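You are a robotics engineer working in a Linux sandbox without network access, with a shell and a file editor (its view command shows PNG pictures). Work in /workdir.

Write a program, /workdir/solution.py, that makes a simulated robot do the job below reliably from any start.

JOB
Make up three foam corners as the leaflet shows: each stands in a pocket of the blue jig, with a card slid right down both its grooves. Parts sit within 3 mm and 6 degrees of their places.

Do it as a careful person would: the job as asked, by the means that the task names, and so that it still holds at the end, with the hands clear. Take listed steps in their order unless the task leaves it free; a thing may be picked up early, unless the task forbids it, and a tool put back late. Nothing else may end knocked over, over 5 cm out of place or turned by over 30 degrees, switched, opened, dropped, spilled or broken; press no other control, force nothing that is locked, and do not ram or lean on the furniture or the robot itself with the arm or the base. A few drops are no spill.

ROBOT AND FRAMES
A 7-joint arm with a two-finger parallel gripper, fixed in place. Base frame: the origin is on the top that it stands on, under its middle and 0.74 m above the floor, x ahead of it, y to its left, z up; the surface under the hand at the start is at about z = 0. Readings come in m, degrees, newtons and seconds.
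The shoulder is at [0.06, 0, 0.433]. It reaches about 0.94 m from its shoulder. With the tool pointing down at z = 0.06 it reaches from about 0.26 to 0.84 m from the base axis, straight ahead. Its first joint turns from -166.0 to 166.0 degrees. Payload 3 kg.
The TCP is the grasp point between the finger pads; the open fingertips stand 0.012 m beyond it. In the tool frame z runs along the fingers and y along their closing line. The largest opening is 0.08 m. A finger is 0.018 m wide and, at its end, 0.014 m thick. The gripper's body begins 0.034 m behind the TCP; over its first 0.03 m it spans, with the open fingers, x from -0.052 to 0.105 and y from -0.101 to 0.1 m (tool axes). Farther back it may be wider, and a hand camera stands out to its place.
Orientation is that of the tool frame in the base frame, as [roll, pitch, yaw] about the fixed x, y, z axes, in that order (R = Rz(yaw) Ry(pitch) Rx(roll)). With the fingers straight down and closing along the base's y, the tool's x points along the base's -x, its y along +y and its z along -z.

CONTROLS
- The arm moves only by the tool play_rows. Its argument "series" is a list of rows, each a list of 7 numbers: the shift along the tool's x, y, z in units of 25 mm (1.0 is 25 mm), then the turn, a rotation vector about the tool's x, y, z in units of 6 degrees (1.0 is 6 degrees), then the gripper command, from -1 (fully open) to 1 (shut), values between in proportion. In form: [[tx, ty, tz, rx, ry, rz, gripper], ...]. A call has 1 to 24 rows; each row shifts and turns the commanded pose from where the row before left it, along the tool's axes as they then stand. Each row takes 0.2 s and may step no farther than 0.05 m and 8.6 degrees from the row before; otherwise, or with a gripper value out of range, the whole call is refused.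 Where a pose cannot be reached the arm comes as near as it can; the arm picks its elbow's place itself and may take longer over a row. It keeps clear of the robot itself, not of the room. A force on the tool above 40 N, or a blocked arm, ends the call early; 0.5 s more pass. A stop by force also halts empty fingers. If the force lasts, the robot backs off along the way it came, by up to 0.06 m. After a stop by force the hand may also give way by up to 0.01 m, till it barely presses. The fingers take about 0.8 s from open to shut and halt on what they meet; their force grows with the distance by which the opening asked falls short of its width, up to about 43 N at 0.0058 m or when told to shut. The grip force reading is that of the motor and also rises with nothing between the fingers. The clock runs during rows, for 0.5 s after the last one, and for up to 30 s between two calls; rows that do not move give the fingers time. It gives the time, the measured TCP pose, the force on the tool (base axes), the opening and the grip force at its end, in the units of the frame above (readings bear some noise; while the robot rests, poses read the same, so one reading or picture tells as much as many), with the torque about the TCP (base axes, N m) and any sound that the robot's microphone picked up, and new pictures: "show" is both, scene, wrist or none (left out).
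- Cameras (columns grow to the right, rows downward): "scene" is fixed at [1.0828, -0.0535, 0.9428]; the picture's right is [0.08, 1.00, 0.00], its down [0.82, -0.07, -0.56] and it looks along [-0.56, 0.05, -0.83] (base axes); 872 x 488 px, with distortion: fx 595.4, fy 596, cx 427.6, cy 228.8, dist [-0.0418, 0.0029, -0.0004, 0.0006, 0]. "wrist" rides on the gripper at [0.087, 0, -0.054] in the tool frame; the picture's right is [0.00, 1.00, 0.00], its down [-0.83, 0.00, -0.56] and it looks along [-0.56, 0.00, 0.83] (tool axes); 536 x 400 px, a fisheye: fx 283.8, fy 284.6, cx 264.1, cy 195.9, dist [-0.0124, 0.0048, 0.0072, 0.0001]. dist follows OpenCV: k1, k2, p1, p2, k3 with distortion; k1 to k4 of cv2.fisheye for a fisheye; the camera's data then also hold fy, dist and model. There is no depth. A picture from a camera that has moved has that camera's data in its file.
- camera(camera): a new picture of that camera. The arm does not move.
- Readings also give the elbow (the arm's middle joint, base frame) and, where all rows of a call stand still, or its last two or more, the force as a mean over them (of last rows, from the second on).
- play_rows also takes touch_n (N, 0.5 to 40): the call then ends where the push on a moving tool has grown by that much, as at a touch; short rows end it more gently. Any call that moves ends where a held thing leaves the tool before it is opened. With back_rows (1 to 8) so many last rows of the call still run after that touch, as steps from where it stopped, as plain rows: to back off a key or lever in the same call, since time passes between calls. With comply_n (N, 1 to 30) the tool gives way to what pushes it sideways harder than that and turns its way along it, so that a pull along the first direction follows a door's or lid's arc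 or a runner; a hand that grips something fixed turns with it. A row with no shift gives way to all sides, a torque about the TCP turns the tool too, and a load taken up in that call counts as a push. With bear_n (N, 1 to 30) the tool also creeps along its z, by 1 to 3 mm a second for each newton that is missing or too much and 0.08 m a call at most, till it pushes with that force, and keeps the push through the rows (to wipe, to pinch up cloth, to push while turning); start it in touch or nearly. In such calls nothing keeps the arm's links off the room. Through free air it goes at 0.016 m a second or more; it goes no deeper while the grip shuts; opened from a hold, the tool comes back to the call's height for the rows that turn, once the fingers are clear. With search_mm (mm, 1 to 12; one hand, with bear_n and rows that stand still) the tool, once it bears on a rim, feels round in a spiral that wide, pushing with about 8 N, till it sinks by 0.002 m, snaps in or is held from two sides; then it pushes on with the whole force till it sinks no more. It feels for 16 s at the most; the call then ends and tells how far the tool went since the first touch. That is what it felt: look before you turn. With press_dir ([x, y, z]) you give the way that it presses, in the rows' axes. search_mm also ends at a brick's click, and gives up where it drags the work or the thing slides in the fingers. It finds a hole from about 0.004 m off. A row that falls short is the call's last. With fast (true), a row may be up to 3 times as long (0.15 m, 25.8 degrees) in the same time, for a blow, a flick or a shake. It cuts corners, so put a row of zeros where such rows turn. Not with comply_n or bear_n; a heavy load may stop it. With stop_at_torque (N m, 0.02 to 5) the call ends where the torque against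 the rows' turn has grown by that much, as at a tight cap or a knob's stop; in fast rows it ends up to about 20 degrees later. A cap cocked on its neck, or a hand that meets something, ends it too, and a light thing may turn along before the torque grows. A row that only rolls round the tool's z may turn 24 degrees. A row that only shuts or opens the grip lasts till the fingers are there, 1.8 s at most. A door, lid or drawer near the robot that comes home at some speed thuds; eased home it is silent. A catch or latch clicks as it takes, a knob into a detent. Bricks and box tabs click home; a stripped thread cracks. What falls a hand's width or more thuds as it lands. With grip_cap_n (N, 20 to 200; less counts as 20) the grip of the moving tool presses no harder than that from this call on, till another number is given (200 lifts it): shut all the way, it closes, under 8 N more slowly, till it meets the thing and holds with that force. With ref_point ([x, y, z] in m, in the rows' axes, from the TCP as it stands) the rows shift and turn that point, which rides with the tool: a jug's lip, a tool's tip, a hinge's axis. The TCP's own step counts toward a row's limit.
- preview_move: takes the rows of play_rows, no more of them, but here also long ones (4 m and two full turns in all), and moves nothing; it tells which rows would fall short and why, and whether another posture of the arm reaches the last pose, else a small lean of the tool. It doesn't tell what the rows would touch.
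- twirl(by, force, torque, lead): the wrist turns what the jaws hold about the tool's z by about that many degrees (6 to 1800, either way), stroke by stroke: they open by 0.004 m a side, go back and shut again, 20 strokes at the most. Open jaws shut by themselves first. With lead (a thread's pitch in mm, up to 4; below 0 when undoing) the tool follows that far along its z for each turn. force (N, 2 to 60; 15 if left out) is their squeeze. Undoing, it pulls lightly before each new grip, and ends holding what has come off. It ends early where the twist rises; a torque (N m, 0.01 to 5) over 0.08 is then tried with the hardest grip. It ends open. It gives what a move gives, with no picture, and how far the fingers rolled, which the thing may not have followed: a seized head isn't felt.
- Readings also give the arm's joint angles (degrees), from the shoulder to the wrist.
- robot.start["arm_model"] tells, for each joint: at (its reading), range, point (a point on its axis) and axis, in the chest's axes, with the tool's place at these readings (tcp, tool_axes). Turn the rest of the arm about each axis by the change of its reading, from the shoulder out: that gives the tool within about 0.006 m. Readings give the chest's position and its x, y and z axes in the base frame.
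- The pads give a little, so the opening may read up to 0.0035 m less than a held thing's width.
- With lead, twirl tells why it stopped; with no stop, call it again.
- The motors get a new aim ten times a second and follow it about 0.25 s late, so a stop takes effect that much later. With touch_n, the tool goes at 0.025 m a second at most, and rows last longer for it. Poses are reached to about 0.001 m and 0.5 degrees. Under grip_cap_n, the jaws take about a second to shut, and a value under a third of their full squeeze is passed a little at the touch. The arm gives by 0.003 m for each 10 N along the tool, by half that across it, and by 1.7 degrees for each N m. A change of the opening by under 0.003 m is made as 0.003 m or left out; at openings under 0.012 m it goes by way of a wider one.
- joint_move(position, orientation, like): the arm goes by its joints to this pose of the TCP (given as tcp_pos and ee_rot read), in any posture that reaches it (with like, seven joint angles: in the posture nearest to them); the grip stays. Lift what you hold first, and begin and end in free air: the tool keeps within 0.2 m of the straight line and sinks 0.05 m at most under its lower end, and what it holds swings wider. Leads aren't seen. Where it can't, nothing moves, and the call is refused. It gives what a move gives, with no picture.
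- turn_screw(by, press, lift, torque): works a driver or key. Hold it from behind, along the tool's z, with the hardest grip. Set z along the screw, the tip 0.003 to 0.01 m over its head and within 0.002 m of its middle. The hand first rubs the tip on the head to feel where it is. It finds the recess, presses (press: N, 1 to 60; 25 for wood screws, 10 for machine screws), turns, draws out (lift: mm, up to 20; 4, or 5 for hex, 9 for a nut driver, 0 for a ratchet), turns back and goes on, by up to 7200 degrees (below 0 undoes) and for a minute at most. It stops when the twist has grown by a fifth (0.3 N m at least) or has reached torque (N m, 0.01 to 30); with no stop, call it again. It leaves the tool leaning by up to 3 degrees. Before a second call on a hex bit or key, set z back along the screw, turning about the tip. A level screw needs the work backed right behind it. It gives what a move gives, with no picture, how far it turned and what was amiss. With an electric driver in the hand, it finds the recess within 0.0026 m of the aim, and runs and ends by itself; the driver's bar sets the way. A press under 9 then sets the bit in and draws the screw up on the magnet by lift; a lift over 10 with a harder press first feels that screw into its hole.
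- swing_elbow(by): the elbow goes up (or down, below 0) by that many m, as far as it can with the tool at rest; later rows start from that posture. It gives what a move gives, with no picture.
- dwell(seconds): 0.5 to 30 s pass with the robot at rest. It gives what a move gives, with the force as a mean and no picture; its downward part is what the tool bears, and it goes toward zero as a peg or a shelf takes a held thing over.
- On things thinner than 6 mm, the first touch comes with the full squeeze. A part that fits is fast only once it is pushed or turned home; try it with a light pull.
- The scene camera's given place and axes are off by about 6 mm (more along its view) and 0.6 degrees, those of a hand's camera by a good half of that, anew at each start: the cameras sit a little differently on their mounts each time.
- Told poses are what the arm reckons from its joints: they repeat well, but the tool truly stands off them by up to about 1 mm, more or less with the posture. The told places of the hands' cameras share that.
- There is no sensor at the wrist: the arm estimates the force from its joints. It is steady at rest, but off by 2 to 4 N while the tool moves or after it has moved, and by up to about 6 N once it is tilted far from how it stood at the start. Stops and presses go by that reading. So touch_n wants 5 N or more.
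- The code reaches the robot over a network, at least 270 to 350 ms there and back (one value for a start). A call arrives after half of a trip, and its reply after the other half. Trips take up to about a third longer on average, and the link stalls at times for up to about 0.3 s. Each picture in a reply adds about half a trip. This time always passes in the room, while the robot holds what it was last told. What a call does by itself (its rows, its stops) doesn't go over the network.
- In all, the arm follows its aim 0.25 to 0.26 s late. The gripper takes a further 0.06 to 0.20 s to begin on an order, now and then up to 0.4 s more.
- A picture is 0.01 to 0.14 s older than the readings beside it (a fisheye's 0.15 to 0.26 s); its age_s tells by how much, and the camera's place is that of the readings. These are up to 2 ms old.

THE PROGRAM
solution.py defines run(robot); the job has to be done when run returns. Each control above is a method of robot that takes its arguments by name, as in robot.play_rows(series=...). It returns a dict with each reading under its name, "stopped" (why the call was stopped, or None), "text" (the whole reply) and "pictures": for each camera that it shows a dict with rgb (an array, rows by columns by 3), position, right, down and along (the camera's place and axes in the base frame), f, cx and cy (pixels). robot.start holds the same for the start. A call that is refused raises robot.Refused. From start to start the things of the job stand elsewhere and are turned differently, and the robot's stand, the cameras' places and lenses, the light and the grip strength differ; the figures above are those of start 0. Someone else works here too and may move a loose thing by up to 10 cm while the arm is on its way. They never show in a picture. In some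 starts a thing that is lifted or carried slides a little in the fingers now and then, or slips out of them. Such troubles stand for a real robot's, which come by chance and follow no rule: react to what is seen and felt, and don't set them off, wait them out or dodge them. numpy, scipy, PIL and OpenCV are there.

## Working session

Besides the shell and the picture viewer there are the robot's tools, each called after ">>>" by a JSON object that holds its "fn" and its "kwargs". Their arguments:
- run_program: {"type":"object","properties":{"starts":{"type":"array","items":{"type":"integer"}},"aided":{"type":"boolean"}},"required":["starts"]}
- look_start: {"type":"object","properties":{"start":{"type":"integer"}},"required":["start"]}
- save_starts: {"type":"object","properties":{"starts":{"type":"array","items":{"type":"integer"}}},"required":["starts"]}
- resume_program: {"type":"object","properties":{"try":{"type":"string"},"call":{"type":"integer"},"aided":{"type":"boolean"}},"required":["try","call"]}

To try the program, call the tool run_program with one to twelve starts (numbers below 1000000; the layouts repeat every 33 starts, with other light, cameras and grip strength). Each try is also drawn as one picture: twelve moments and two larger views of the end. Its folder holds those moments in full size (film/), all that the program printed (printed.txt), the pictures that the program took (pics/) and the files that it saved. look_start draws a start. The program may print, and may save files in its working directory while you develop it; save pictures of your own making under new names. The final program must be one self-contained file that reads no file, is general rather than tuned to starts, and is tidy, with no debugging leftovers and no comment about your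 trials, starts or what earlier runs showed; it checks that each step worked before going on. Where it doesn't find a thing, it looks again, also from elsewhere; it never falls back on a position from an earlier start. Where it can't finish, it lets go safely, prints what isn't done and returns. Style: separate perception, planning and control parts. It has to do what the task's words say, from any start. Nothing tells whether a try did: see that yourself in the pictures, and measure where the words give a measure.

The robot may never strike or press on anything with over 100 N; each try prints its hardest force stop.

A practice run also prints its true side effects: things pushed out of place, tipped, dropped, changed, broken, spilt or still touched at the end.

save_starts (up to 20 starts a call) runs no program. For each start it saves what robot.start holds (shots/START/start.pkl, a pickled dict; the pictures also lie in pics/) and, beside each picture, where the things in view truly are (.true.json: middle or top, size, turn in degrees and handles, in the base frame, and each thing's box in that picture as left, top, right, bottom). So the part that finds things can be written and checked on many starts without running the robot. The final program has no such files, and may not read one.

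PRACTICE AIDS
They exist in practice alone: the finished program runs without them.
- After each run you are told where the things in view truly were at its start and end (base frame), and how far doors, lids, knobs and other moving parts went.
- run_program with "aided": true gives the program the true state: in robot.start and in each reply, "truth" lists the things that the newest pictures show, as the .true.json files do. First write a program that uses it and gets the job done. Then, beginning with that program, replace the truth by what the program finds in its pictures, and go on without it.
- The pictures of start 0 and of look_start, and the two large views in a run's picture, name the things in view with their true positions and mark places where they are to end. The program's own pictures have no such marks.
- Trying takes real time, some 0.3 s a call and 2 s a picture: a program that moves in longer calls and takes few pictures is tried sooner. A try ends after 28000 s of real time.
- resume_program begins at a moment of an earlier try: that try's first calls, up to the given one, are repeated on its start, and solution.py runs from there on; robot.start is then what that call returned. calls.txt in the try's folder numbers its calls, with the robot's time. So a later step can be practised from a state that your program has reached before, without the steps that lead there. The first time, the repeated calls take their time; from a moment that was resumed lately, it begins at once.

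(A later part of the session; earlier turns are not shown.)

```bash
cd /workdir; sed -n 63,300p src/b_view.py; cat src/c_find.py
```

```text
    def frames(self, pixels, border=5):
        """Which pixels lie within the picture."""
        size = np.array(self.image.shape[1::-1])
        inside = np.all((pixels > border) & (pixels < size - 1 - border), axis=-1)
        if self.fisheye:
            inside &= np.linalg.norm(pixels - self.centre, axis=-1) < 1.05 * self.focal[0]
        return inside

    def sees(self, points, others=()):
        """Which points are in the picture and hidden neither by the hand nor by the other things."""
        seen = self.frames(self.project(points))
        for things, margin in ((self.hand, 2 * MM), (others, 0.3 * MM)):
            for solid, pose in things:
                back = inverse(pose)
                seen[seen] = ~solid.hides(transform(back, points[seen]), transform(back, self.eye), margin)
        return seen

    @staticmethod
    def sample(image, pixels, method=cv2.INTER_LINEAR):
        """An image's values at pixels that needn't be whole numbers."""
        grid = np.atleast_2d(pixels[..., 0]).astype(np.float32), np.atleast_2d(pixels[..., 1]).astype(np.float32)
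        if not grid[0].size:
            return np.zeros(pixels.shape[:-1] + image.shape[2:], np.float32)
        return cv2.remap(image, *grid, method).reshape(pixels.shape[:-1] + image.shape[2:])

    def colour(self, name):
        """A map, from 0 to 1, of how much each pixel looks like that material."""
        if self._colours is None:
            red, green, blue = np.moveaxis(np.log(self.image + 4) - self.cast, -1, 0)
            warmth, greenness = red - blue, green - red
            wood = ramp(warmth, 0.1, 0.22) * ramp(-greenness, -0.05, 0.0)
            beyond_wood = warmth - np.interp(green, np.log([80, 135, 210]), [0.68, 0.6, 0.46]).astype(np.float32)
            white = (ramp(-np.abs(warmth + 0.04), -0.28, -0.18) * ramp(-greenness, -0.13, -0.07)
                     * ramp(green, np.log(30), np.log(55)))
            short_of_wood = np.interp(green, np.log([110, 155, 185, 210]), [0.32, 0.25, 0.19, 0.11]) - warmth
            pale = ramp(short_of_wood, -0.03, 0.03) * ramp(-greenness, -0.1, -0.05) * ramp(warmth, -0.45, -0.3)
            self._colours = {"white": white, "pale": pale.astype(np.float32), "wood": wood,
                             "kraft": wood * ramp(beyond_wood, -0.05, 0.05),
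                             "dull kraft": wood * ramp(warmth, 0.15, 0.45),
                             "blue": ramp(blue - green, 0.12, 0.24) * ramp(-warmth, 0.25, 0.4),
                             "table": ramp(greenness, 0.06, 0.11) * ramp(green - blue, -0.08, -0.02)}
        return self._colours[name]

    def edge_maps(self):
        """For eight directions, how clearly each pixel lies on an edge that crosses that direction."""
        if self._edge_maps is None:
            dx, dy = (cv2.Sobel(self.image, cv2.CV_32F, *order, scale=1 / 8) for order in ((1, 0), (0, 1)))
            maps = []
            for angle in np.arange(8) * np.pi / 8:
                c, s = float(np.cos(angle)), float(np.sin(angle))
                across, along = np.linalg.norm(c * dx + s * dy, axis=2), np.linalg.norm(c * dy - s * dx, axis=2)
                strength = np.maximum(across - 1.2 * along - 0.7, 0)
                maps.append(cv2.GaussianBlur(strength / (strength + 6), (0, 0), 1.0))
            self._edge_maps = np.array(maps)
        return self._edge_maps

    def nearest_edges(self, pixels, normals, span):
        """Offset along the normal, and strength, of the likeliest edge within the span of each pixel."""
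        steps = np.arange(-span - 1, span + 1.01, 0.5)
        line = pixels[:, None] + steps[:, None] * normals[:, None]
        sideways = (normals[:, ::-1] * [-1, 1])[:, None]
        profile = sum(self.sample(self.image, line + k * sideways, cv2.INTER_CUBIC) for k in (-1.2, 0, 1.2)) / 3
        slope = np.linalg.norm(profile[:, 2:] - profile[:, :-2], axis=2)
        before, at, after = slope[:, :-2], slope[:, 1:-1], slope[:, 2:]
        merit = np.where((at >= before) & (at > after), np.sqrt(at) * np.exp(-(steps[2:-2] / span) ** 2), 0)
        best = np.arange(len(pixels)), merit.argmax(axis=1)
        bend = np.minimum(before[best] - 2 * at[best] + after[best], -1e-6)
        offsets = steps[2:-2][best[1]] + np.clip(0.25 * (before[best] - after[best]) / bend, -0.5, 0.5)
        return offsets, np.where(merit[best] > 0, at[best], 0)


# ---- Fitting a shape to a picture ----------------------------------------------------

CLEAR, CERTAIN, SURE, LIKELY, POSSIBLE = 0.82, 0.78, 0.68, 0.55, 0.35  # grades of likeness


def visible_edges(view, solid, pose, others=()):
    """Edge points of a thing that the view shows (in the thing's frame), their pixels and normals."""
    eye = transform(inverse(pose), view.eye)
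    facing = np.einsum("nij,nj->ni", solid.edge_faces, unit(eye - solid.edge_points)) > 0
    keep = facing.sum(axis=1) == 1 if solid is CARD else facing.any(axis=1)
    keep[keep] = ~solid.hides(solid.edge_points[keep], eye)
    keep[keep] = view.sees(transform(pose, solid.edge_points[keep]), others)
    points = solid.edge_points[keep]
    pixels = view.project(transform(pose, points))
    tangents = view.project(transform(pose, points + MM * solid.edge_ways[keep])) - pixels
    scale = view.focal[0] * MM / np.linalg.norm(points - eye, axis=1)
    long = np.linalg.norm(tangents, axis=1) > 0.2 * scale
    return points[long], pixels[long], unit(tangents[long])[:, ::-1] * [-1, 1]


def edge_support(view, solid, pose, others=()):
    """The share of a thing's visible edges that the picture bears out, and how many points that rests on."""
    _, pixels, normals = visible_edges(view, solid, pose, others)
    offsets, strengths = view.nearest_edges(pixels, normals, 2.0)
    return np.sum((np.abs(offsets) < 1.0) & (strengths > 3)) / max(len(pixels), 1), len(pixels)


def colour_support(view, solid, pose, others=()):
    """The share of a thing's visible faces that have the right colour, and how many points that rests on.

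    Of foam only the upper faces count, since its sides take on the tint of what is near.
    """
    eye = transform(inverse(pose), view.eye)
    keep = np.sum(solid.skin_normals * unit(eye - solid.skin), axis=1) > 0.15
    if solid is FOAM:
        keep &= solid.skin_normals @ pose[2, :3] > 0.5
    keep[keep] = ~solid.hides(solid.skin[keep], eye)
    keep[keep] = view.sees(transform(pose, solid.skin[keep]), others)
    pixels, names = view.project(transform(pose, solid.skin[keep])), solid.skin_colours[keep]
    total = sum(view.sample(view.colour(name), pixels[names == name]).sum() for name in set(names))
    return total / max(len(names), 1), len(names)


def fit_edges(views, solid, guess, doubt, others=(), spans=(4, 3, 2, 2), mount_doubt=None, prior=None):
    """Fit a thing's pose, and if asked the camera's mount error, to the edges in some views.

    The doubt is how far the pose may lie from the prior (or the guess): six figures, in the thing's axes.
    """
    prior = guess if prior is None else prior
    doubts = np.r_[doubt, [] if mount_doubt is None else mount_doubt]
    mount = step_between(views[0].told, views[0].pose)
    values = np.r_[step_between(prior, guess), [] if mount_doubt is None else mount] / doubts

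    def unpack(scaled):
        full = scaled * doubts
        return prior @ step_pose(full[:6]), step_pose(full[6:] if len(full) > 6 else mount)

    for span in spans:
        pose, error = unpack(values)
        matches = []
        for view in views:
            if mount_doubt is not None:
                view.pose = view.told @ error
            points, pixels, normals = visible_edges(view, solid, pose, others)
            offsets, strengths = view.nearest_edges(pixels, normals, span)
            weights = ramp(strengths, 2, 14)
            matches.append((view, points, pixels + offsets[:, None] * normals, normals, weights))

        def misses(scaled):
            pose, error = unpack(scaled)
            return np.concatenate([
                ((view.project(transform(pose, points), view.pose if mount_doubt is None else view.told @ error)
                  - targets) * normals).sum(axis=1) for view, points, targets, normals, _ in matches])

        trust = np.concatenate([match[4] for match in matches])
        base = misses(values)
        slopes = np.array([(misses(values + 1e-3 * e) - base) / 1e-3 for e in np.eye(len(values))]).T
        change = np.zeros(len(values))
        for _ in range(6):
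            weights = 0.3 * trust / (1 + ((base + slopes @ change) / (span / 4)) ** 2)
            change = -np.linalg.solve((slopes.T * weights) @ slopes + np.eye(len(values)),
                                      slopes.T @ (weights * base) + values)
        values = values + change
    return unpack(values)


def search_nearby(view, solid, guess, ranges, others=(), pivot=np.eye(4), count=3):
    """The best few poses on a grid round a guess. Ranges: {axis of the pivot frame, 0 to 5: (extent, step)}."""
    points, _, normals = visible_edges(view, solid, guess, others)
    if len(points) < 10:
        return [guess]
    every = max(1, len(points) // 200)
    points = transform(inverse(pivot), points[::every])
    bins = np.round(np.arctan2(normals[::every, 1], normals[::every, 0]) * 8 / np.pi).astype(int) % 8
    ticks = [np.arange(-round(e / s), round(e / s) + 1) * s for e, s in (ranges.get(i, (0, 1)) for i in range(6))]
    steps = np.array(list(itertools.product(*ticks)), float)
    maps, scores = view.edge_maps(), []
    for part in np.array_split(steps, len(steps) // 500 + 1):
        turned = Rotation.from_rotvec(part[:, 3:], degrees=True).as_matrix() @ points.T
        pixels = view.project(transform(guess @ pivot, turned.transpose(0, 2, 1) + part[:, None, :3]))
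        columns, rows = (np.clip(np.round(pixels[..., i]).astype(int), 0, maps.shape[2 - i] - 1) for i in (0, 1))
        scores.append(maps[bins, rows, columns].mean(axis=1))
    scores, grain = np.concatenate(scores), np.array([ranges.get(i, (0, 1))[1] for i in range(6)])
    best = []
    while len(best) < count and scores.max() > 0:
        step = steps[scores.argmax()]
        best.append(guess @ pivot @ step_pose(step) @ inverse(pivot))
        scores[np.all(np.abs(steps - step) < 2.5 * grain, axis=1)] = 0
    return best or [guess]


def doubts(across, height, lean, yaw):
    """Six figures of doubt about a pose, from millimetres and degrees."""
    return np.array([across * MM, across * MM, height * MM, lean, lean, yaw])


def slide_ranges(across, yaw, step=1.5):
    """Ranges of a search in which a thing slides and turns on the table, from millimetres and degrees."""
    return {0: (across * MM, step * MM), 1: (across * MM, step * MM), 5: (yaw, step * 1.3)}


def likeness(view, solid, pose, others=()):
    """From 0 to 1: how well the picture shows that thing at that pose."""
    edges, count = edge_support(view, solid, pose, others)
    colours = colour_support(view, solid, pose, others)[0]
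    return edges * ramp(colours, 0.3, 0.7) * ramp(count / len(solid.edge_points), 0.03, 0.14)


def locate(view, solid, guess, doubt, others=(), ranges=None, pivot=np.eye(4)):
    """A thing's pose near a guess, and its likeness there."""
    starts = [guess] + (search_nearby(view, solid, guess, ranges, others, pivot) if ranges else [])
    fits = [fit_edges([view], solid, start, doubt, others, prior=guess)[0] for start in starts]
    merits = [likeness(view, solid, pose, others) for pose in fits]
    best = int(np.argmax(merits)) if max(merits) > merits[0] + 0.05 else 0
    return fits[best], merits[best]


def locate_by_stages(view, solid, guess, stages, clear, others=(), pivot=np.eye(4)):
    """Locate a thing in ever wider searches, each (doubt, ranges), till it shows clearly."""
    best = guess, 0.0
    for stage, (doubt, ranges) in enumerate(stages):
        pose, merit = locate(view, solid, guess, doubt, others, ranges, pivot)
        if stage == 0 or merit > max(best[1] + 0.05, LIKELY):
            best = pose, merit
        if best[1] > clear:
            break
    return best


def fit_mount(views, sightings):
    """The jig's pose and the error of the camera's mount, from views of the jig from several sides."""
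    mount_doubt, jig_doubt = doubts(5, 8, 0.5, 0.5), doubts(20, 0.3, 0.1, 5)
    level = levelled(sightings[0])

    def misses(values):
        error, jig = step_pose(values[:6] * mount_doubt), level @ step_pose(values[6:] * jig_doubt)
        return np.concatenate([step_between(jig, view.told @ error @ inverse(view.pose) @ seen)
                               / doubts(0.7, 1, 0.5, 0.3) for view, seen in zip(views, sightings)] + [values])

    values = least_squares(misses, np.zeros(12), loss="soft_l1").x
    for view in views:
        view.pose = view.told @ step_pose(values[:6] * mount_doubt)
    guess = level @ step_pose(values[6:] * jig_doubt)
    return fit_edges(views, JIG, guess, jig_doubt, mount_doubt=mount_doubt, prior=level)


# ---- Things that stand upright -------------------------------------------------------

class Kind:
    """How a kind of thing is looked for: by the outline of its main face, of one colour, at one height."""

    def __init__(self, solid, colour, outline, level, foot, yaws, lean):
        self.solid, self.colour, self.outline = solid, colour, np.array(outline) * MM
        self.level, self.foot, self.yaws, self.lean = level * MM, foot * MM, yaws, lean


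def rectangle(length, width):
    return [(-length / 2, -width / 2), (length / 2, -width / 2), (length / 2, width / 2), (-length / 2, width / 2)]


FOAMS = Kind(FOAM, "white", [(-45, -45), (-25, -45), (-25, 25), (45, 25), (45, 45), (-45, 45)],
             105, 5, range(0, 360, 6), 3.0)
JIGS = Kind(JIG, "blue", rectangle(345, 120), 14, 0, range(0, 180, 3), 0.1)
STANDS = Kind(STAND, "wood", rectangle(170, 170), 6, 0, range(0, 90, 4), 0.1)


def plan_pixels(view, level, area, cell):
    """The pixels of a grid on a level plane, and which of them the picture covers."""
    xs, ys = (np.arange(area[0][i], area[1][i], cell) for i in (0, 1))
    pixels = view.project(np.dstack([*np.meshgrid(xs, ys), np.full((len(ys), len(xs)), level)]))
    return pixels, view.frames(pixels, 2)


def outline_candidates(view, kind, area, count):
    """Poses where the kind's colour fills its outline and an edge runs round it, the best first."""
    cell = 3 * MM
    half = int(np.linalg.norm(kind.outline, axis=1).max() / cell) + 6
    pixels, covered = plan_pixels(view, kind.level, area, cell)
    colour = np.pad(view.sample(view.colour(kind.colour), pixels) * covered, half).astype(np.float32)
    flat = view.sample(view.image, pixels)
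    dx, dy = (np.pad(cv2.Sobel(flat, cv2.CV_32F, *order, scale=1 / 8) * covered[..., None],
                     ((half, half), (half, half), (0, 0))) for order in ((1, 0), (0, 1)))
    xx, xy, yy = (dx * dx).sum(axis=2), (dx * dy).sum(axis=2), (dy * dy).sum(axis=2)
    best, turns = np.zeros(covered.shape, np.float32), np.zeros(covered.shape)

    def mean_under(image, mask):
        return cv2.matchTemplate(image, (mask / mask.sum()).astype(np.float32), cv2.TM_CCORR)

    for yaw in kind.yaws:
        corners = np.round((kind.outline @ turn(UP, yaw)[:2, :2].T / cell + half) * 16).astype(np.int32)
        inside, *lines = np.zeros((3, 2 * half + 1, 2 * half + 1), np.uint8)
        cv2.fillPoly(inside, [corners], 1, shift=4)
        for i, (a, b) in enumerate(zip(corners, np.roll(corners, -1, axis=0))):
            cv2.line(lines[i % 2], a.tolist(), b.tolist(), 1, shift=4)
        c, s = float(np.cos(np.radians(yaw))), float(np.sin(np.radians(yaw)))
        slopes = [np.sqrt(np.abs(a * a * xx + 2 * a * b * xy + b * b * yy)) for a, b in ((-s, c), (c, s))]
        edges = 0
        for line, across, along in zip(lines, slopes, slopes[::-1]):
            strength = np.maximum(across - 1.2 * along - 1, 0)
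            edges = edges + mean_under(cv2.GaussianBlur(strength / (strength + 5), (0, 0), 0.8), line) / 2
        filled = mean_under(colour, cv2.erode(inside, np.ones((3, 3), np.uint8)))
        if kind.solid is not FOAM:
            edges = edges + 0.4 * (filled - mean_under(colour, cv2.dilate(inside, np.ones((9, 9), np.uint8)) - inside))
        score = edges * ramp(filled, 0.1, 0.7)
        turns[score > best] = yaw
        best = np.maximum(best, score)
    found = []
    while len(found) < count and best.max() > 0.1:
        row, column = np.unravel_index(best.argmax(), best.shape)
        found.append(level_pose(area[0][0] + column * cell, area[0][1] + row * cell, kind.foot, turns[row, column]))
        cv2.circle(best, (int(column), int(row)), 8, 0, -1)
    return found


def stands_on_table(view, solid, pose):
    """Whether table or board shows round a thing's foot."""
    radius = np.abs(solid.corners[:, :2]).max(axis=0) * 1.15 + 20 * MM
    angles = np.radians(np.arange(0, 360, 10))
    ring = np.clip(np.c_[np.cos(angles), np.sin(angles)] * 1.3, -1, 1) * radius
    points = transform(pose, np.c_[ring, np.zeros(len(ring))])
    pixels = view.project(points[view.sees(points, [(solid, pose)])])
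    return np.sum(view.sample(view.colour("table") + view.colour("wood"), pixels)) > max(0.25 * len(pixels), 3)


def cards_show(view, stand, load, others=()):
    """From 0 to 1: how much kraft shows where the cards of a stand would be."""
    cards = placed(stand, load)
    shares, counts = np.array([colour_support(view, *card, [*others, (STAND, stand), *cards[:i], *cards[i + 1:]])
                               for i, card in enumerate(cards)]).T
    return ramp((shares @ counts + 8) / (counts.sum() + 10), -0.1, 0.75)


def find_things(view, kind, area=WORKSPACE, others=(), tries=6, load=()):
    """Things of a kind that stand upright within an area: (pose, likeness), the best first.

    The load is what such a thing carries, as (shape, pose in its frame).
    """
    height_doubt = 2.0 if view.calibrated else 8.0
    doubt = doubts(10, height_doubt, max(kind.lean, height_doubt / 8), 6)
    found = []
    for candidate in outline_candidates(view, kind, area, tries):
        if kind is FOAMS and any(apart(candidate, pose)[0] < 0.06 and merit > 0.7 for pose, merit in found):
            continue
        for yaw in {JIG: (0, 180), STAND: (0, 90, 180, 270)}.get(kind.solid, (0,)):
            guess = candidate @ level_pose(0, 0, 0, yaw)
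            if stands_on_table(view, kind.solid, guess):
                pose, merit = locate(view, kind.solid, guess, doubt, [*others, *placed(guess, load)],
                                     slide_ranges(9, 6, 2.2))
                found.append((pose, merit * (cards_show(view, pose, load, others) if kind is STANDS and load else 1)))
    kept = []
    for pose, merit in sorted(found, key=lambda item: -item[1]):
        better = [(kind.solid, other) for other, _ in kept]
        if gap([(kind.solid, pose)], [*better, *others]) > -8 * MM:
            kept.append((pose, likeness(view, FOAM, pose, [*others, *better]) if kind is FOAMS else merit))
    return sorted(kept, key=lambda item: -item[1])


# ---- The table's edge ----------------------------------------------------------------

def table_outline(view):
    """Points all round the part of the table that a view shows."""
    cell = 6 * MM
    pixels, covered = plan_pixels(view, 0, WORKSPACE, cell)
    green = np.uint8(view.sample(view.colour("table"), pixels) * covered > 0.5)
    green = cv2.morphologyEx(green, cv2.MORPH_OPEN, np.ones((5, 5), np.uint8))
    _, patches, measures, _ = cv2.connectedComponentsWithStats(green)
    green[measures[patches, cv2.CC_STAT_AREA] < 120] = 0
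    if not green.any():
        return np.zeros((0, 3))
    cv2.fillConvexPoly(green, cv2.convexHull(cv2.findNonZero(green)), 1)
    cells = cv2.findContours(green, cv2.RETR_EXTERNAL, cv2.CHAIN_APPROX_NONE)[0][0][:, 0]
    return np.c_[WORKSPACE[0] + cells * cell, np.zeros(len(cells))]


def rim_points(view, start, others):
    """Points where a view shows the table to end, sought along the y of a pose on it."""
    sides, lengths = np.arange(-0.22, 0.225, 0.01), np.arange(0, 0.35, MM)
    points = transform(start, [[x, y, 0] for x in sides for y in lengths])
    seen = view.sees(points, others).reshape(len(sides), -1)
    table = view.sample(view.colour("table"), view.project(points).reshape(len(sides), -1, 2))
    ends = np.cumsum((table - 0.5) * seen, axis=1).argmax(axis=1)
    clear = np.array([10 < end < len(lengths) - 10 and row[end - 10:end + 10].all() for row, end in zip(seen, ends)])
    return transform(start, np.c_[sides, lengths[ends] + MM / 2, 0 * sides][clear])


def in_line(points, pose, within):
    """The points that lie near the x axis of a pose."""
    return points[np.abs(transform(inverse(pose), points)[:, 1]) < within]


class Edge:
    """A straight stretch of the table's edge: a pose on it whose y points off the table, and its span along x.

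    The outline goes round all of the table that has been seen with it.
    """

    def __init__(self, points, guess, outline):
        self.points, self.outline = in_line(points, guess, 5 * MM), hull_of(outline)
        along, across, _ = transform(inverse(guess), self.points).T
        slope, offset = siegelslopes(across, along)
        self.pose = guess @ level_pose(0, offset, 0, np.degrees(np.arctan(slope)))
        self.span = along.min(), along.max()

    def along(self, pose):
        return transform(inverse(self.pose), pose[:3, 3])[0]

    def inside(self, pose):
        """How far a place lies within the edge."""
        return (self.pose[:3, 3] - pose[..., :3, 3]) @ self.pose[:3, 1]

    def margin(self, pose):
        """How far a place lies within all the table's edges, as far as they are known."""
        return min(self.inside(pose), depth_within(self.outline, pose[:3, 3]))

    def extended(self, views, place, others):
        """The edge as far as it also shows in some views of a place."""
        start = self.pose @ make_pose((self.along(place), -0.1, 0))
        return Edge(np.vstack([self.points, *(rim_points(view, start, others) for view in views)]), self.pose,
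                    np.vstack([self.outline, *(table_outline(view)[:, :2] for view in views)]))


def table_edge(view, start, others):
    """The table's edge that runs about along the x of a pose on the table; None if it doesn't show."""
    points = rim_points(view, start, others)
    guesses = [level_pose(*point, yaw_of(start) + yaw) for point in points for yaw in range(-24, 25)]
    guess = max(guesses, key=lambda pose: len(in_line(points, pose, 2 * MM)), default=start)
    outline = np.vstack([table_outline(view), *(solid.corners for solid, _ in ROBOT_BODY)])
    return Edge(points, guess, outline) if len(in_line(points, guess, 2 * MM)) >= 12 else None


# ---- Parts in the hand and in the jig ------------------------------------------------

# A held card's near low, near top and far top corner, as the hand's camera sees it.
CARD_TIP, CARD_SHOULDER, CARD_HEEL = np.array([[25.5, 0, 3.5], [25.5, 0, 82], [-24.5, 0, 82]]) * MM


def fit_held_corner(view, foam):
    """A held corner's pose, wherever it has slid or swung between the pads; None if it doesn't show."""
    stages = [(doubts(slide / 2, slide / 2, max(swing, skew) / 4, 2 + skew / 6),
               {0: (slide * MM, step * MM), 2: (slide * MM, step * MM), 3: (skew, step), 4: (swing, step)})
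              for slide, swing, skew, step in ((10, 12, 0, 1.5), (22, 40, 0, 2.5), (21, 15, 21, 3), (24, 100, 0, 4))]
    pose, merit = locate_by_stages(view, FOAM, foam, stages, SURE, pivot=inverse(foam) @ view.tool)
    return pose if merit > LIKELY else None


def strip_along(view, start, end, before):
    """The picture, free of its tint, on a strip from before one point to another: half a pixel a sample."""
    first, last = view.project(np.array([start, end]))
    way = unit(last - first)
    along, across = np.arange(-before, np.linalg.norm(last - first), 0.5), np.arange(-14, 14.1, 0.5)
    pixels = first + along[:, None, None] * way + across[None, :, None] * way[::-1] * [1, -1]
    return view.sample(view.image, pixels) / np.exp(view.cast), pixels


def ridge_of(values, distance):
    """How far each value of a strip exceeds those at a distance on either side of it."""
    return values - np.maximum(np.roll(values, distance, axis=1), np.roll(values, -distance, axis=1))


def line_start(ridge, pixels, least):
    """The pixel where a thin line begins that runs on to the strip's end; None if there is no such line."""
    column = np.maximum(ridge[len(ridge) // 2:], 0).mean(axis=0).argmax()
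    if not 8 <= column < ridge.shape[1] - 8:
        return None
    strength = ridge[:, column - 4:column + 5].max(axis=1)
    present = strength > least
    row = int((np.cumsum(~present) - np.cumsum(present)).argmax())
    if present[row:].mean() < 0.6 or not 8 <= row < len(ridge) - 30:
        return None
    rising = np.clip(strength[row - 8:row + 8] / np.median(strength[row + 6:row + 24]), 0, 1)
    weights = np.maximum(ridge[row + 4:row + 40, column - 8:column + 9], 0).sum(axis=0)
    middle = weights @ pixels[row + 7, column - 8:column + 9] / weights.sum()
    return middle + (0.5 - rising.sum()) * (pixels[1, 0] - pixels[0, 0])


def card_tip(view, card):
    """The pixel of the near low corner of a card in the fingers, which is seen edge on."""
    strip, pixels = strip_along(view, *transform(card, [CARD_TIP, (CARD_TIP + CARD_SHOULDER) / 2]), 40)
    return line_start(ridge_of(np.maximum(strip[..., 0] - strip[..., 2], 0), 13), pixels, 9)


def card_heel(view, card):
    """The pixel of the far top corner of a card in the fingers."""
    strip, pixels = strip_along(view, *transform(card, [CARD_HEEL, CARD_SHOULDER]), 14)
    levels = np.log(strip + 8)
    brown, dark = ridge_of(levels[..., 0] - levels[..., 2], 10), ridge_of(-levels[..., 1], 10)
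    return line_start(np.minimum(np.maximum(brown, 0.4 * dark), 0.3), pixels, 0.12)


def fit_held_card(view, card):
    """A held card's pose, shifted so that its corners lie where the picture shows them; None if it doesn't show."""
    tip, heel = card_tip(view, card), card_heel(view, card)
    if tip is None:
        return None

    def misses(shift, heel):
        shown = view.project(transform(card, np.array([CARD_TIP, CARD_HEEL]) + shift * MM))
        sliding = [shift[2], 2.5] if heel is None else [shift[2] / 6, shown[1, 1] - heel[1]]
        return np.r_[(shown[0] - tip) / 0.4, shift[:2] / [1.5, 3], sliding]

    fits = [least_squares(misses, np.zeros(3), args=[pixel]) for pixel in (None, heel)]
    return card @ make_pose(min(fits, key=lambda fit: fit.cost).x * MM)


def groove_shows(view, foam, groove):
    """Whether a view looks at the open side of a groove."""
    return transform(inverse(foam @ GROOVES[groove]), view.eye)[1] < -0.03


def card_stands_proud(view, foam, groove):
    """How far the card in a groove stands above its place; None if no card shows there."""
    heights = np.arange(60, 170) * MM
    points = np.array([[[x * MM, MM, z] for z in heights] for x in (-8, -4, 0, 4, 8)])
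    pixels = view.project(transform(foam @ GROOVES[groove], points))
    kraft = np.median(view.sample(view.colour("dull kraft"), pixels) * view.frames(pixels), axis=0) > 0.5
    if kraft[:15].mean() < 0.6:
        return None
    return heights[8 + np.convolve(kraft[8:], np.ones(3))[2:].argmin()] - MM / 2 - CARD_HEIGHT
```

```bash
cd /workdir; cat src/d_plan.py
```

```text
# ======================================================================================
# Planning
# ======================================================================================

# ---- The arm's reach and its ways ----------------------------------------------------

HAND_DOWN = np.diag([-1.0, 1.0, -1.0])
TRAVEL_HEIGHT, CARRY_HEIGHT, SWING_HEIGHT, SEARCH_HEIGHT, OVER_LEAFLET = 0.19, 0.225, 0.26, 0.32, 0.36
INNER_RADIUS, CARD_RADIUS = 0.36, 0.33  # how near to the robot's axis the hand travels, and takes a card
LEAST_SPARE, MOST_LEAN, WIDEST_BEARING = 3 * MM, 56, 105
FOAM_OPENING, CARD_OPENING, RAIL_OPENING = 46 * MM, 22 * MM, 30 * MM


class Reach:
    """What the arm can reach, from the arm's own model."""

    def __init__(self, start):
        model = start["arm_model"]
        points, along = np.array(model["point"]), np.array(model["tool_axes"])[2]
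        self.shoulder = np.array(start["chest position"]) + points[0] @ np.array(start["chest axes"])
        self.upper_arm, self.forearm = np.linalg.norm([points[3] - points[0], points[4] - points[3]], axis=1)
        self.stretch = self.upper_arm + self.forearm
        self.least_bend = model["range"][5][0] + angle_between(points[4] - points[3], model["axis"][4])
        hand = np.array(model["tcp"]) - points[4]
        self.hand_length = abs(hand @ along)
        self.wrist_offset = np.sqrt(hand @ hand - self.hand_length ** 2)
        self.roll_range = -np.array(model["range"][6])[::-1]

    def spare(self, tool):
        """How much farther the arm could stretch at this pose of the tool."""
        back = self.shoulder - (tool[:3, 3] - self.hand_length * tool[:3, 2])
        height = back @ tool[:3, 2]
        return self.stretch - np.hypot(height, np.linalg.norm(back - height * tool[:3, 2]) - self.wrist_offset)

    def radius(self, pose):
        return np.linalg.norm((pose[:3, 3] - self.shoulder)[:2])

    def wrist_radius(self, tools):
        wrists = tools[..., :2, 3] - self.hand_length * tools[..., :2, 2]
        return np.linalg.norm(wrists - self.shoulder[:2], axis=-1)

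    def bearing(self, position):
        return np.degrees(np.arctan2(position[1] - self.shoulder[1], position[0] - self.shoulder[0]))

    def outward(self, pose):
        return unit((pose[:3, 3] - self.shoulder) * [1, 1, 0])

    def at_radius(self, tool, radius):
        return shifted(tool, self.outward(tool) * (radius - self.radius(tool)))

    def kept_out(self, tool, radius=INNER_RADIUS):
        """The pose, moved away from the robot's body if it lies inside the radius."""
        return self.at_radius(tool, max(radius, self.radius(tool)))

    def within(self, tool):
        """The pose, drawn in towards the robot as far as the arm needs to reach it."""
        while self.spare(tool) < LEAST_SPARE and self.radius(tool) > INNER_RADIUS:
            tool = self.at_radius(tool, self.radius(tool) - 3 * MM)
        return tool

    def split(self, tool):
        """A tool's turn as its lean from straight down and its heading, counted as the last joint counts it."""
        axis = np.cross(-UP, tool[:3, 2])
        lean = axis / max(np.linalg.norm(axis), 1e-12) * angle_between(-UP, tool[:3, 2])
        upright = make_pose(axes=Rotation.from_rotvec(-lean, degrees=True).as_matrix() @ tool[:3, :3] @ HAND_DOWN)
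        middle = self.roll_range.mean() + self.bearing(tool[:3, 3])
        return lean, middle + (yaw_of(upright) - middle + 180) % 360 - 180

    def roll_spare(self, tool):
        """About how many degrees the last joint stands from its nearer stop."""
        roll = self.split(tool)[1] - self.bearing(tool[:3, 3])
        return min(roll - self.roll_range[0], self.roll_range[1] - roll)

    def bend_spare(self, tool):
        """About how many degrees farther the hand could lean outwards at its wrist, with the elbow up."""
        outward = self.outward(tool)
        lean = np.arcsin(tool[:3, 2] @ outward)
        wrist = (tool[:3, 3] - self.shoulder - self.hand_length * tool[:3, 2]
                 - self.wrist_offset * (np.cos(lean) * outward + np.sin(lean) * UP))
        span = np.linalg.norm(wrist)
        corner = np.arccos(min(1, (span ** 2 + self.forearm ** 2 - self.upper_arm ** 2) / (2 * span * self.forearm)))
        return angle_between(wrist, -UP) - np.degrees(corner + lean) - self.least_bend

    def allows(self, poses, stretch=LEAST_SPARE, roll=15):
        """Whether the arm can take all these poses of the tool with so much to spare."""
        return all(self.spare(tool) > stretch and self.roll_spare(tool) > roll and self.bend_spare(tool) > roll / 3
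                   for tool in poses)

    def upright_place(self, tool):
        """The pose, moved to where the upper arm stands nearly upright, so that its roll hardly swings the hand."""
        return shifted(self.at_radius(at_height(tool, 0.4), 0.6), self.hand_length * (tool[:3, 2] + UP))

    def plain_posture(self, tool):
        """Rough joint angles for a pose, with the elbow straight up."""
        bearing = self.bearing(tool[:3, 3])
        return np.array([bearing, 10, 0, 110, 0, 60, bearing - self.split(tool)[1]])

    def path(self, start, goal, stride, turn_stride=8.0):
        """Poses along the straight line, the hand turning the way round that keeps its last joint in range."""
        (lean0, yaw0), (lean1, yaw1) = self.split(start), self.split(goal)
        if apart(start, goal)[1] < 20:
            yaw1 = yaw0 + (yaw1 - yaw0 + 180) % 360 - 180
        swing = np.hypot(np.linalg.norm(lean1 - lean0), yaw1 - yaw0) * 1.1
        count = int(max(1, np.ceil(apart(start, goal)[0] / stride), np.ceil(swing / turn_stride)))
        least = min(self.radius(start), self.radius(goal), INNER_RADIUS) - MM

        def pose_at(part):
            lean = Rotation.from_rotvec(lean0 + part * (lean1 - lean0), degrees=True).as_matrix()
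            axes = lean @ turn(UP, yaw0 + part * (yaw1 - yaw0)) @ HAND_DOWN
            return self.kept_out(make_pose(start[:3, 3] + part * (goal[:3, 3] - start[:3, 3]), axes), least)

        for count in range(count, 10 * count):
            poses = [pose_at(part) for part in np.arange(1, count + 1) / count]
            if max(np.linalg.norm((a - b)[:3, 3]) for a, b in zip(poses, [start] + poses)) < 1.15 * stride:
                break
        return poses


def viewpoint(reach, mount, target, heading, height, slope=60):
    """A pose of the tool at a height from which the hand's camera looks down a slope at a point, along a heading."""
    natural = np.degrees(np.arcsin(mount[2, 2]))
    outward = heading + (reach.bearing(target) - heading + 180) % 360 - 180
    options = itertools.product(np.linspace(heading, outward, 7), range(slope, 14, -7), (0, 20, -20, 40, -40))
    for way, tilt, pan in sorted(options, key=lambda o: abs(o[0] - heading) - 2 * o[1] + abs(o[2]) / 3):
        upright = turn(UP, way + pan) @ HAND_DOWN
        axes = turn(upright[:, 1], tilt - natural) @ upright
        sight, tool = turn(UP, -pan) @ axes @ mount[:3, 2], make_pose(target - axes @ mount[:3, 3], axes)
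        tool = reach.kept_out(shifted(tool, sight * (height - tool[2, 3]) / sight[2]))
        if reach.allows([tool], 0.015) and abs(reach.bearing(tool[:3, 3])) < WIDEST_BEARING:
            return tool
    raise Trouble("that place is too far away to look at")


def plan_crossing(reach, start, goal, height, obstacles):
    """Where the hand rises to and comes down from between two poses: at a height, or higher to clear obstacles."""
    for level in (height, OVER_LEAFLET):
        ends = [reach.within(reach.kept_out(at_height(pose, max(level, pose[2, 3])))) for pose in (start, goal)]
        if all(gap(whole_hand(pose, FOAM_OPENING), obstacles) > 0 for pose in reach.path(*ends, 0.05, 20)):
            break
    return ends


def hand_has_room(poses, opening, things, edge, margin=2 * MM):
    """Whether the hand keeps clear of the things and of the table, which ends at its edge, at all these poses."""
    rims = np.reshape([transform(pose, CARD.edge_points) for solid, pose in things if solid is CARD], (-1, 3))
    for tool in poses:
        hand = whole_hand(tool, opening)
        points = points_of(hand)
        beyond, above = transform(inverse(edge.pose), points)[:, 1:].T
        if (np.maximum(beyond, above).min() < margin or gap_from(points, things + ROBOT_BODY) < margin
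                or gap_from(rims, hand) < margin):
            return False
    return True


# ---- Corners -------------------------------------------------------------------------

LEVEL, STANDING, TUMBLED = 3, 8, 35  # grades of tilt
ELBOW_ROOM = 0.22  # a corner this near to a stray card may be in the hand's way


class Grasp:
    """A pinch on a corner's wall, or on its end with the lip. With a skew the corner swings square to the pads.

    It knows the tool's pose in the corner's frame, and the corner's in the tool's frame once it is held.
    """

    def __init__(self, wall, side, along, depth, pitch, skew=0):
        self.wall, self.skew, self.width = wall, skew, WALL if along < LIP_BEGINS else WALL_AND_LIP
        way = WALL_WAYS[wall]
        point = APEX_FOOT + along * way + self.width / 2 * WALL_WAYS[1 - wall] + (FOAM_HEIGHT - depth) * UP
        closing = np.cross(-UP, side * way)
        axes = turn(closing, side * pitch) @ np.c_[side * way, closing, -UP]
        self.tool = make_pose(point, turn(way, skew) @ axes)
        self.held = inverse(make_pose(point, axes))
        self.cost = abs(pitch) + 2.5 * abs(skew) + 0.4 * abs(along - 56 * MM) / MM + 3 * (side < 0)
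        self.cost += 100 * (depth < 10 * MM)
        self.upright = abs(pitch) <= 10


# Grasps for a corner that stands, for one that has tumbled, and for one that stands almost out of reach.
TOP_GRASPS = sorted((Grasp(wall, side, along * MM, depth * MM, pitch, skew)
                     for wall, side in itertools.product((0, 1), (1, -1))
                     for along, depth in ((49, 11), (56, 11), (63, 11), (49, 5))
                     for pitch in range(-45, 46, 5) for skew in range(-40, 41, 5)), key=lambda grasp: grasp.cost)
END_GRASPS = [Grasp(wall, side, 83 * MM, depth, -pitch) for pitch in (45, 36, 54, 90, 70, 110, 135, 126, 144)
              for wall, side, depth in itertools.product((0, 1), (-1, 1), (20 * MM, 50 * MM))]
NIPS = [Grasp(wall, side, along * MM, depth * MM, -pitch, skew)
        for along, depth in ((83, 12), (90, 8), (93, 6), (96, 4)) for skew in (0, 10, -10, 20, -20)
        for wall, side, pitch in itertools.product((0, 1), (1, -1), (35, 45, 54))]
RESTS = [np.eye(4), *(make_pose(45 * MM * UP, turn(np.cross(way, UP), 90)) @ make_pose(-FOAM.middle)
                      for way in WALL_WAYS)]


def grasp_fits(reach, grasp, foam, things):
    """Whether the arm reaches a grasp, and the hand has room on its way in and after the pinch."""
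    tool = foam @ grasp.tool
    if lean_of(tool) > MOST_LEAN or not reach.allows([tool], 0, 20):
        return False
    way_in = [backed_off(tool, d) for d in (0, 0.012, 0.024)]
    return (all(clearance(whole_hand(pose, FOAM_OPENING), [(FOAM, foam)]) > 2 * MM for pose in way_in)
            and clearance(whole_hand(foam @ inverse(grasp.held), grasp.width + 3 * MM), [(FOAM, foam)]) > 1 * MM
            and all(clearance(whole_hand(pose, FOAM_OPENING), things) > 4 * MM for pose in way_in[::2]))


def can_seat(reach, tool, things):
    """Whether the tool can take this pose to stand a corner in the jig."""
    return lean_of(tool) < 27.5 and reach.allows([tool], 0.015) and gap(whole_hand(tool, FOAM_OPENING), things) > 2 * MM


def plan_grasp(reach, foam, seat, things):
    """The best grasp of a corner's top, if possible one that also serves to seat it; None if there is none."""
    best = None
    for grasp in TOP_GRASPS:
        if best and grasp.cost >= best[0]:
            break
        tool, placing = foam @ grasp.tool, seat @ inverse(grasp.held)
        if reach.spare(tool) < LEAST_SPARE:
            continue
        direct = grasp.upright and reach.allows([placing], 0.02, 20)
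        strain = np.interp(reach.spare(tool), (0, 0.01, 0.02), (25, 5, 0))
        cost = grasp.cost + strain + 0.2 * max(0, 70 - reach.roll_spare(tool))
        cramp = 0.2 * max(0, 70 - reach.roll_spare(placing)) + 0.5 * max(0, 0.34 - reach.radius(placing)) / MM
        cost += min(cramp, 29) if direct else 30
        if (not best or cost < best[0]) and grasp_fits(reach, grasp, foam, things):
            best = cost, grasp


def plan_tug(reach, foam, nip, things):
    """The shift that draws a corner nearer to the robot and leaves it and the hand the most room."""
    def room(shift):
        parts = [(FOAM, foam), *whole_hand(foam @ nip.tool, FOAM_OPENING)]
        return min(gap(placed(make_pose(shift), parts), tall(things)), 0.01)

    return max((-length * turn(UP, yaw) @ reach.outward(foam)
                for length in (0.06, 0.04) for yaw in (0, 25, -25, 45, -45)), key=room)


def resting_places(reach, foam, held, landmarks, edge, things, stray_cards):
    """Free places within easy reach, near the landmarks, where a held corner can be put down to be taken anew.

    It is stood upright if the hand can lean that far, and else laid on a wall, crosswise to the arm.
    Places that leave the hand room round stray cards come first.
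    """
    stance = next((stance for stance in RESTS if lean_of(stance @ inverse(held)) < MOST_LEAN), RESTS[-1])
    bounds, middle = [pose[:3, 3] for pose in landmarks], transform(foam, FOAM.middle)
    options = []
    for x, y in middle[:2] + np.array(list(itertools.product(np.arange(-0.4, 0.41, 0.025), repeat=2))):
        spot = level_pose(x, y, 6 * MM)
        outside = max(0, -depth_within(bounds, spot[:3, 3]))
        if outside < 0.1 and 0.42 < reach.radius(spot) < 0.76 and edge.inside(spot) > 0.07:
            cramp = sum(max(0, ELBOW_ROOM + 0.04 - apart(spot, footing(card))[0]) for card in stray_cards)
            options += [(np.hypot(*(middle[:2] - (x, y))) + 2 * outside + 5 * cramp + abs(swing) * MM, spot, swing)
                        for swing in range(-180, 180, 30)]
    for _, spot, swing in sorted(options, key=lambda option: option[0]):
        place = spot @ level_pose(0, 0, 0, yaw_of(foam @ inverse(stance)) + swing) @ stance
        tool = place @ inverse(held)
        if (reach.allows([tool], 0.02, 20) and abs(place[:3, 2] @ reach.outward(place)) < 0.6
                and gap([(FOAM, place)], things) > 25 * MM
                and clearance(whole_hand(tool, FOAM_OPENING), things) > 6 * MM):
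            yield place


def plan_low_route(reach, start, goal, held, things):
    """Poses of the tool that carry a corner round the tall things; they end short of the goal where that can't be.

    The corner keeps to the stretch of table between the jig and the corners, where nothing else stands.
    """
    load = [(FOAM, start @ held), (FOAM, goal @ held)]
    bounds = np.vstack([transform(pose, solid.corners) for solid, pose in things + load if solid in (FOAM, JIG)])
    points = transform(inverse(start), points_of([load[0], *whole_hand(start, WALL)])[::5])

    def room(poses):
        return min(gap_from(transform(pose, points), tall(things)) for pose in poses)

    def free(first, last):
        poses = reach.path(first, last, 15 * MM)
        return (all(depth_within(bounds, transform(pose @ held, FOAM.middle)) > 0.02 for pose in poses)
                and all(reach.spare(pose) > 0 for pose in poses) and all(room([pose]) > least for pose in poses))

    def exits(end):
        shifts = [turn(UP, yaw)[:, 0] * length for length in (0.06, 0.12) for yaw in range(0, 360, 30)]
        return [pose for pose in (shifted(end, shift) for shift in [0.0, *shifts]) if free(end, pose)]

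    least = min(12 * MM, room([start, goal]) - MM)
    outs, ins = exits(start), exits(goal)
    routes = sorted(itertools.product(outs, ins),
                    key=lambda route: sum(apart(*leg)[0] for leg in zip((start, *route), (*route, goal))))
    for route in routes[:60]:
        if free(*route):
            return [*route, goal]
    return [min(outs + [start], key=lambda pose: apart(pose, goal)[0])]


# ---- Cards and their stand -----------------------------------------------------------

CARD_GRIP_DEPTHS = 8 * MM, 5 * MM, 2 * MM
RAIL_GRIP = 22 * MM


def away_from_robot(reach, stand):
    """The level direction across the stand's slots that leads away from the robot."""
    across = stand[:3, 1] * [1, 1, 0]
    return across * np.sign(across @ (stand[:3, 3] - reach.shoulder))


def plan_card_order(reach, stand, slots, jig, strays):
    """Slots in the order to use them: those clear of stray things first, the outer line first, the jig's side first."""
    def rank(slot):
        card = stand @ SLOTS[slot]
        parts = [(CARD, card), *hand_parts(card @ inverse(card_in_hand(CARD_GRIP_DEPTHS[0])), CARD_OPENING)]
        return gap(parts, strays) < MM, -round(SLOTS[slot][:3, 3] @ away, 3), apart(card, jig)[0]

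    away = stand[:3, :3].T @ away_from_robot(reach, stand)
    return sorted(slots, key=rank)


def plan_stand_shift(reach, stand, slots, edge, things, stray_cards):
    """How to draw the stand away from the robot's body so that the hand gets at the cards in these slots.

    It stops before it meets a thing, comes near the table's edge or could sweep a stray card over that.
    """
    def innermost(shift):
        return min(reach.radius(shifted(stand, shift * away) @ SLOTS[slot]) for slot in slots)

    def is_safe(shift):
        moved = shifted(stand, shift * away)
        swept = [footing(card) for card in stray_cards
                 if gap_from(transform(card, CARD.edge_points) * [1, 1, 0] + MM * UP, [(STAND, moved)]) < MM]
        return (edge.inside(moved) > 0.065 and gap([(STAND, moved)], things) > 4 * MM
                and all(edge.inside(shifted(card, shift * away)) > 0.01 for card in swept))

    shift, away = 0.0, away_from_robot(reach, stand)
    if innermost(shift) < CARD_RADIUS - 0.015:
        while innermost(shift) < CARD_RADIUS and is_safe(shift + 5 * MM):
            shift += 5 * MM
    return shift * away


def roomier_places(reach, stand, jig, edge, things):
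    """Free places for the stand, farther from the jig and the robot's body; the roomiest first."""
    def room(place):
        return min(reach.radius(place), 0.42) + apart(place, jig)[0]

    places = [shifted(stand, length * turn(UP, yaw) @ edge.pose[:3, 0])
              for length in (0.06, 0.1, 0.14) for yaw in range(0, 360, 15)]
    margin = min(0.1, edge.margin(stand) - 2 * MM)
    return sorted((place for place in places if edge.margin(place) > margin and room(place) > room(stand) + 0.02
                   and abs(reach.bearing(place[:3, 3])) < WIDEST_BEARING - 8
                   and gap([(STAND, place)], things + ROBOT_BODY) > 5 * MM), key=room, reverse=True)


def plan_stand_return(reach, stand, home):
    """Where to slide the stand on its way home: from far to the side, first to the line on which it was drawn out."""
    away = away_from_robot(reach, home)
    drawn_out = shifted(home, away * ((stand - home)[:3, 3] @ away))
    return drawn_out if min(apart(drawn_out, home)[0], apart(drawn_out, stand)[0]) > 0.05 else home


def plan_rail_grasp(reach, stand, goal, things, strays):
    """The pose of the tool that pinches a slot's rails and has room to slide the stand; None if there is none."""
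    options = []
    for slot, flip in itertools.product(SLOTS, (0, 180)):
        grip = at_height(slot, RAIL_GRIP) @ make_pose(axes=turn(UP, flip) @ HAND_DOWN)
        way = [stand @ step_pose(part * step_between(stand, goal)) @ grip for part in np.linspace(0, 1, 5)]
        room = min(gap(whole_hand(pose, RAIL_OPENING), things + ROBOT_BODY) for pose in way)
        roll = min(map(reach.roll_spare, way))
        if room > 5 * MM and roll > 15 and gap(whole_hand(way[0], RAIL_OPENING), strays) > 3 * MM:
            options.append((3 * min(room, 0.015) + reach.radius(way[-1]) + 1e-4 * roll, way[0]))
    return max(options, key=lambda option: option[0])[1] if options else None


def card_in_hand(depth, slant=0):
    """A card in the tool's frame, its x towards the camera, pinched so far below its top, or aslant at a corner."""
    axes = turn([0, 1, 0], -slant) @ np.diag([1.0, -1.0, -1.0])
    return inverse(make_pose((-17 * MM * min(slant / 45, 1), 0, CARD_HEIGHT - depth), axes))


def plan_card_grasp(reach, card, things):
    """The pose of the tool that pinches a card's top, and the card in the tool's frame."""
    options = []
    for flip, depth in itertools.product((0, 180), CARD_GRIP_DEPTHS):
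        held = card_in_hand(depth)
        tool = card @ level_pose(0, 0, 0, flip) @ inverse(held)
        room = min(gap(whole_hand(tool, CARD_OPENING), things), 3 * MM)
        options.append((20 * room / MM + depth / MM + 0.2 * min(reach.roll_spare(tool), 90), tool, held))
    return max(options, key=lambda option: option[0])[1:]
```

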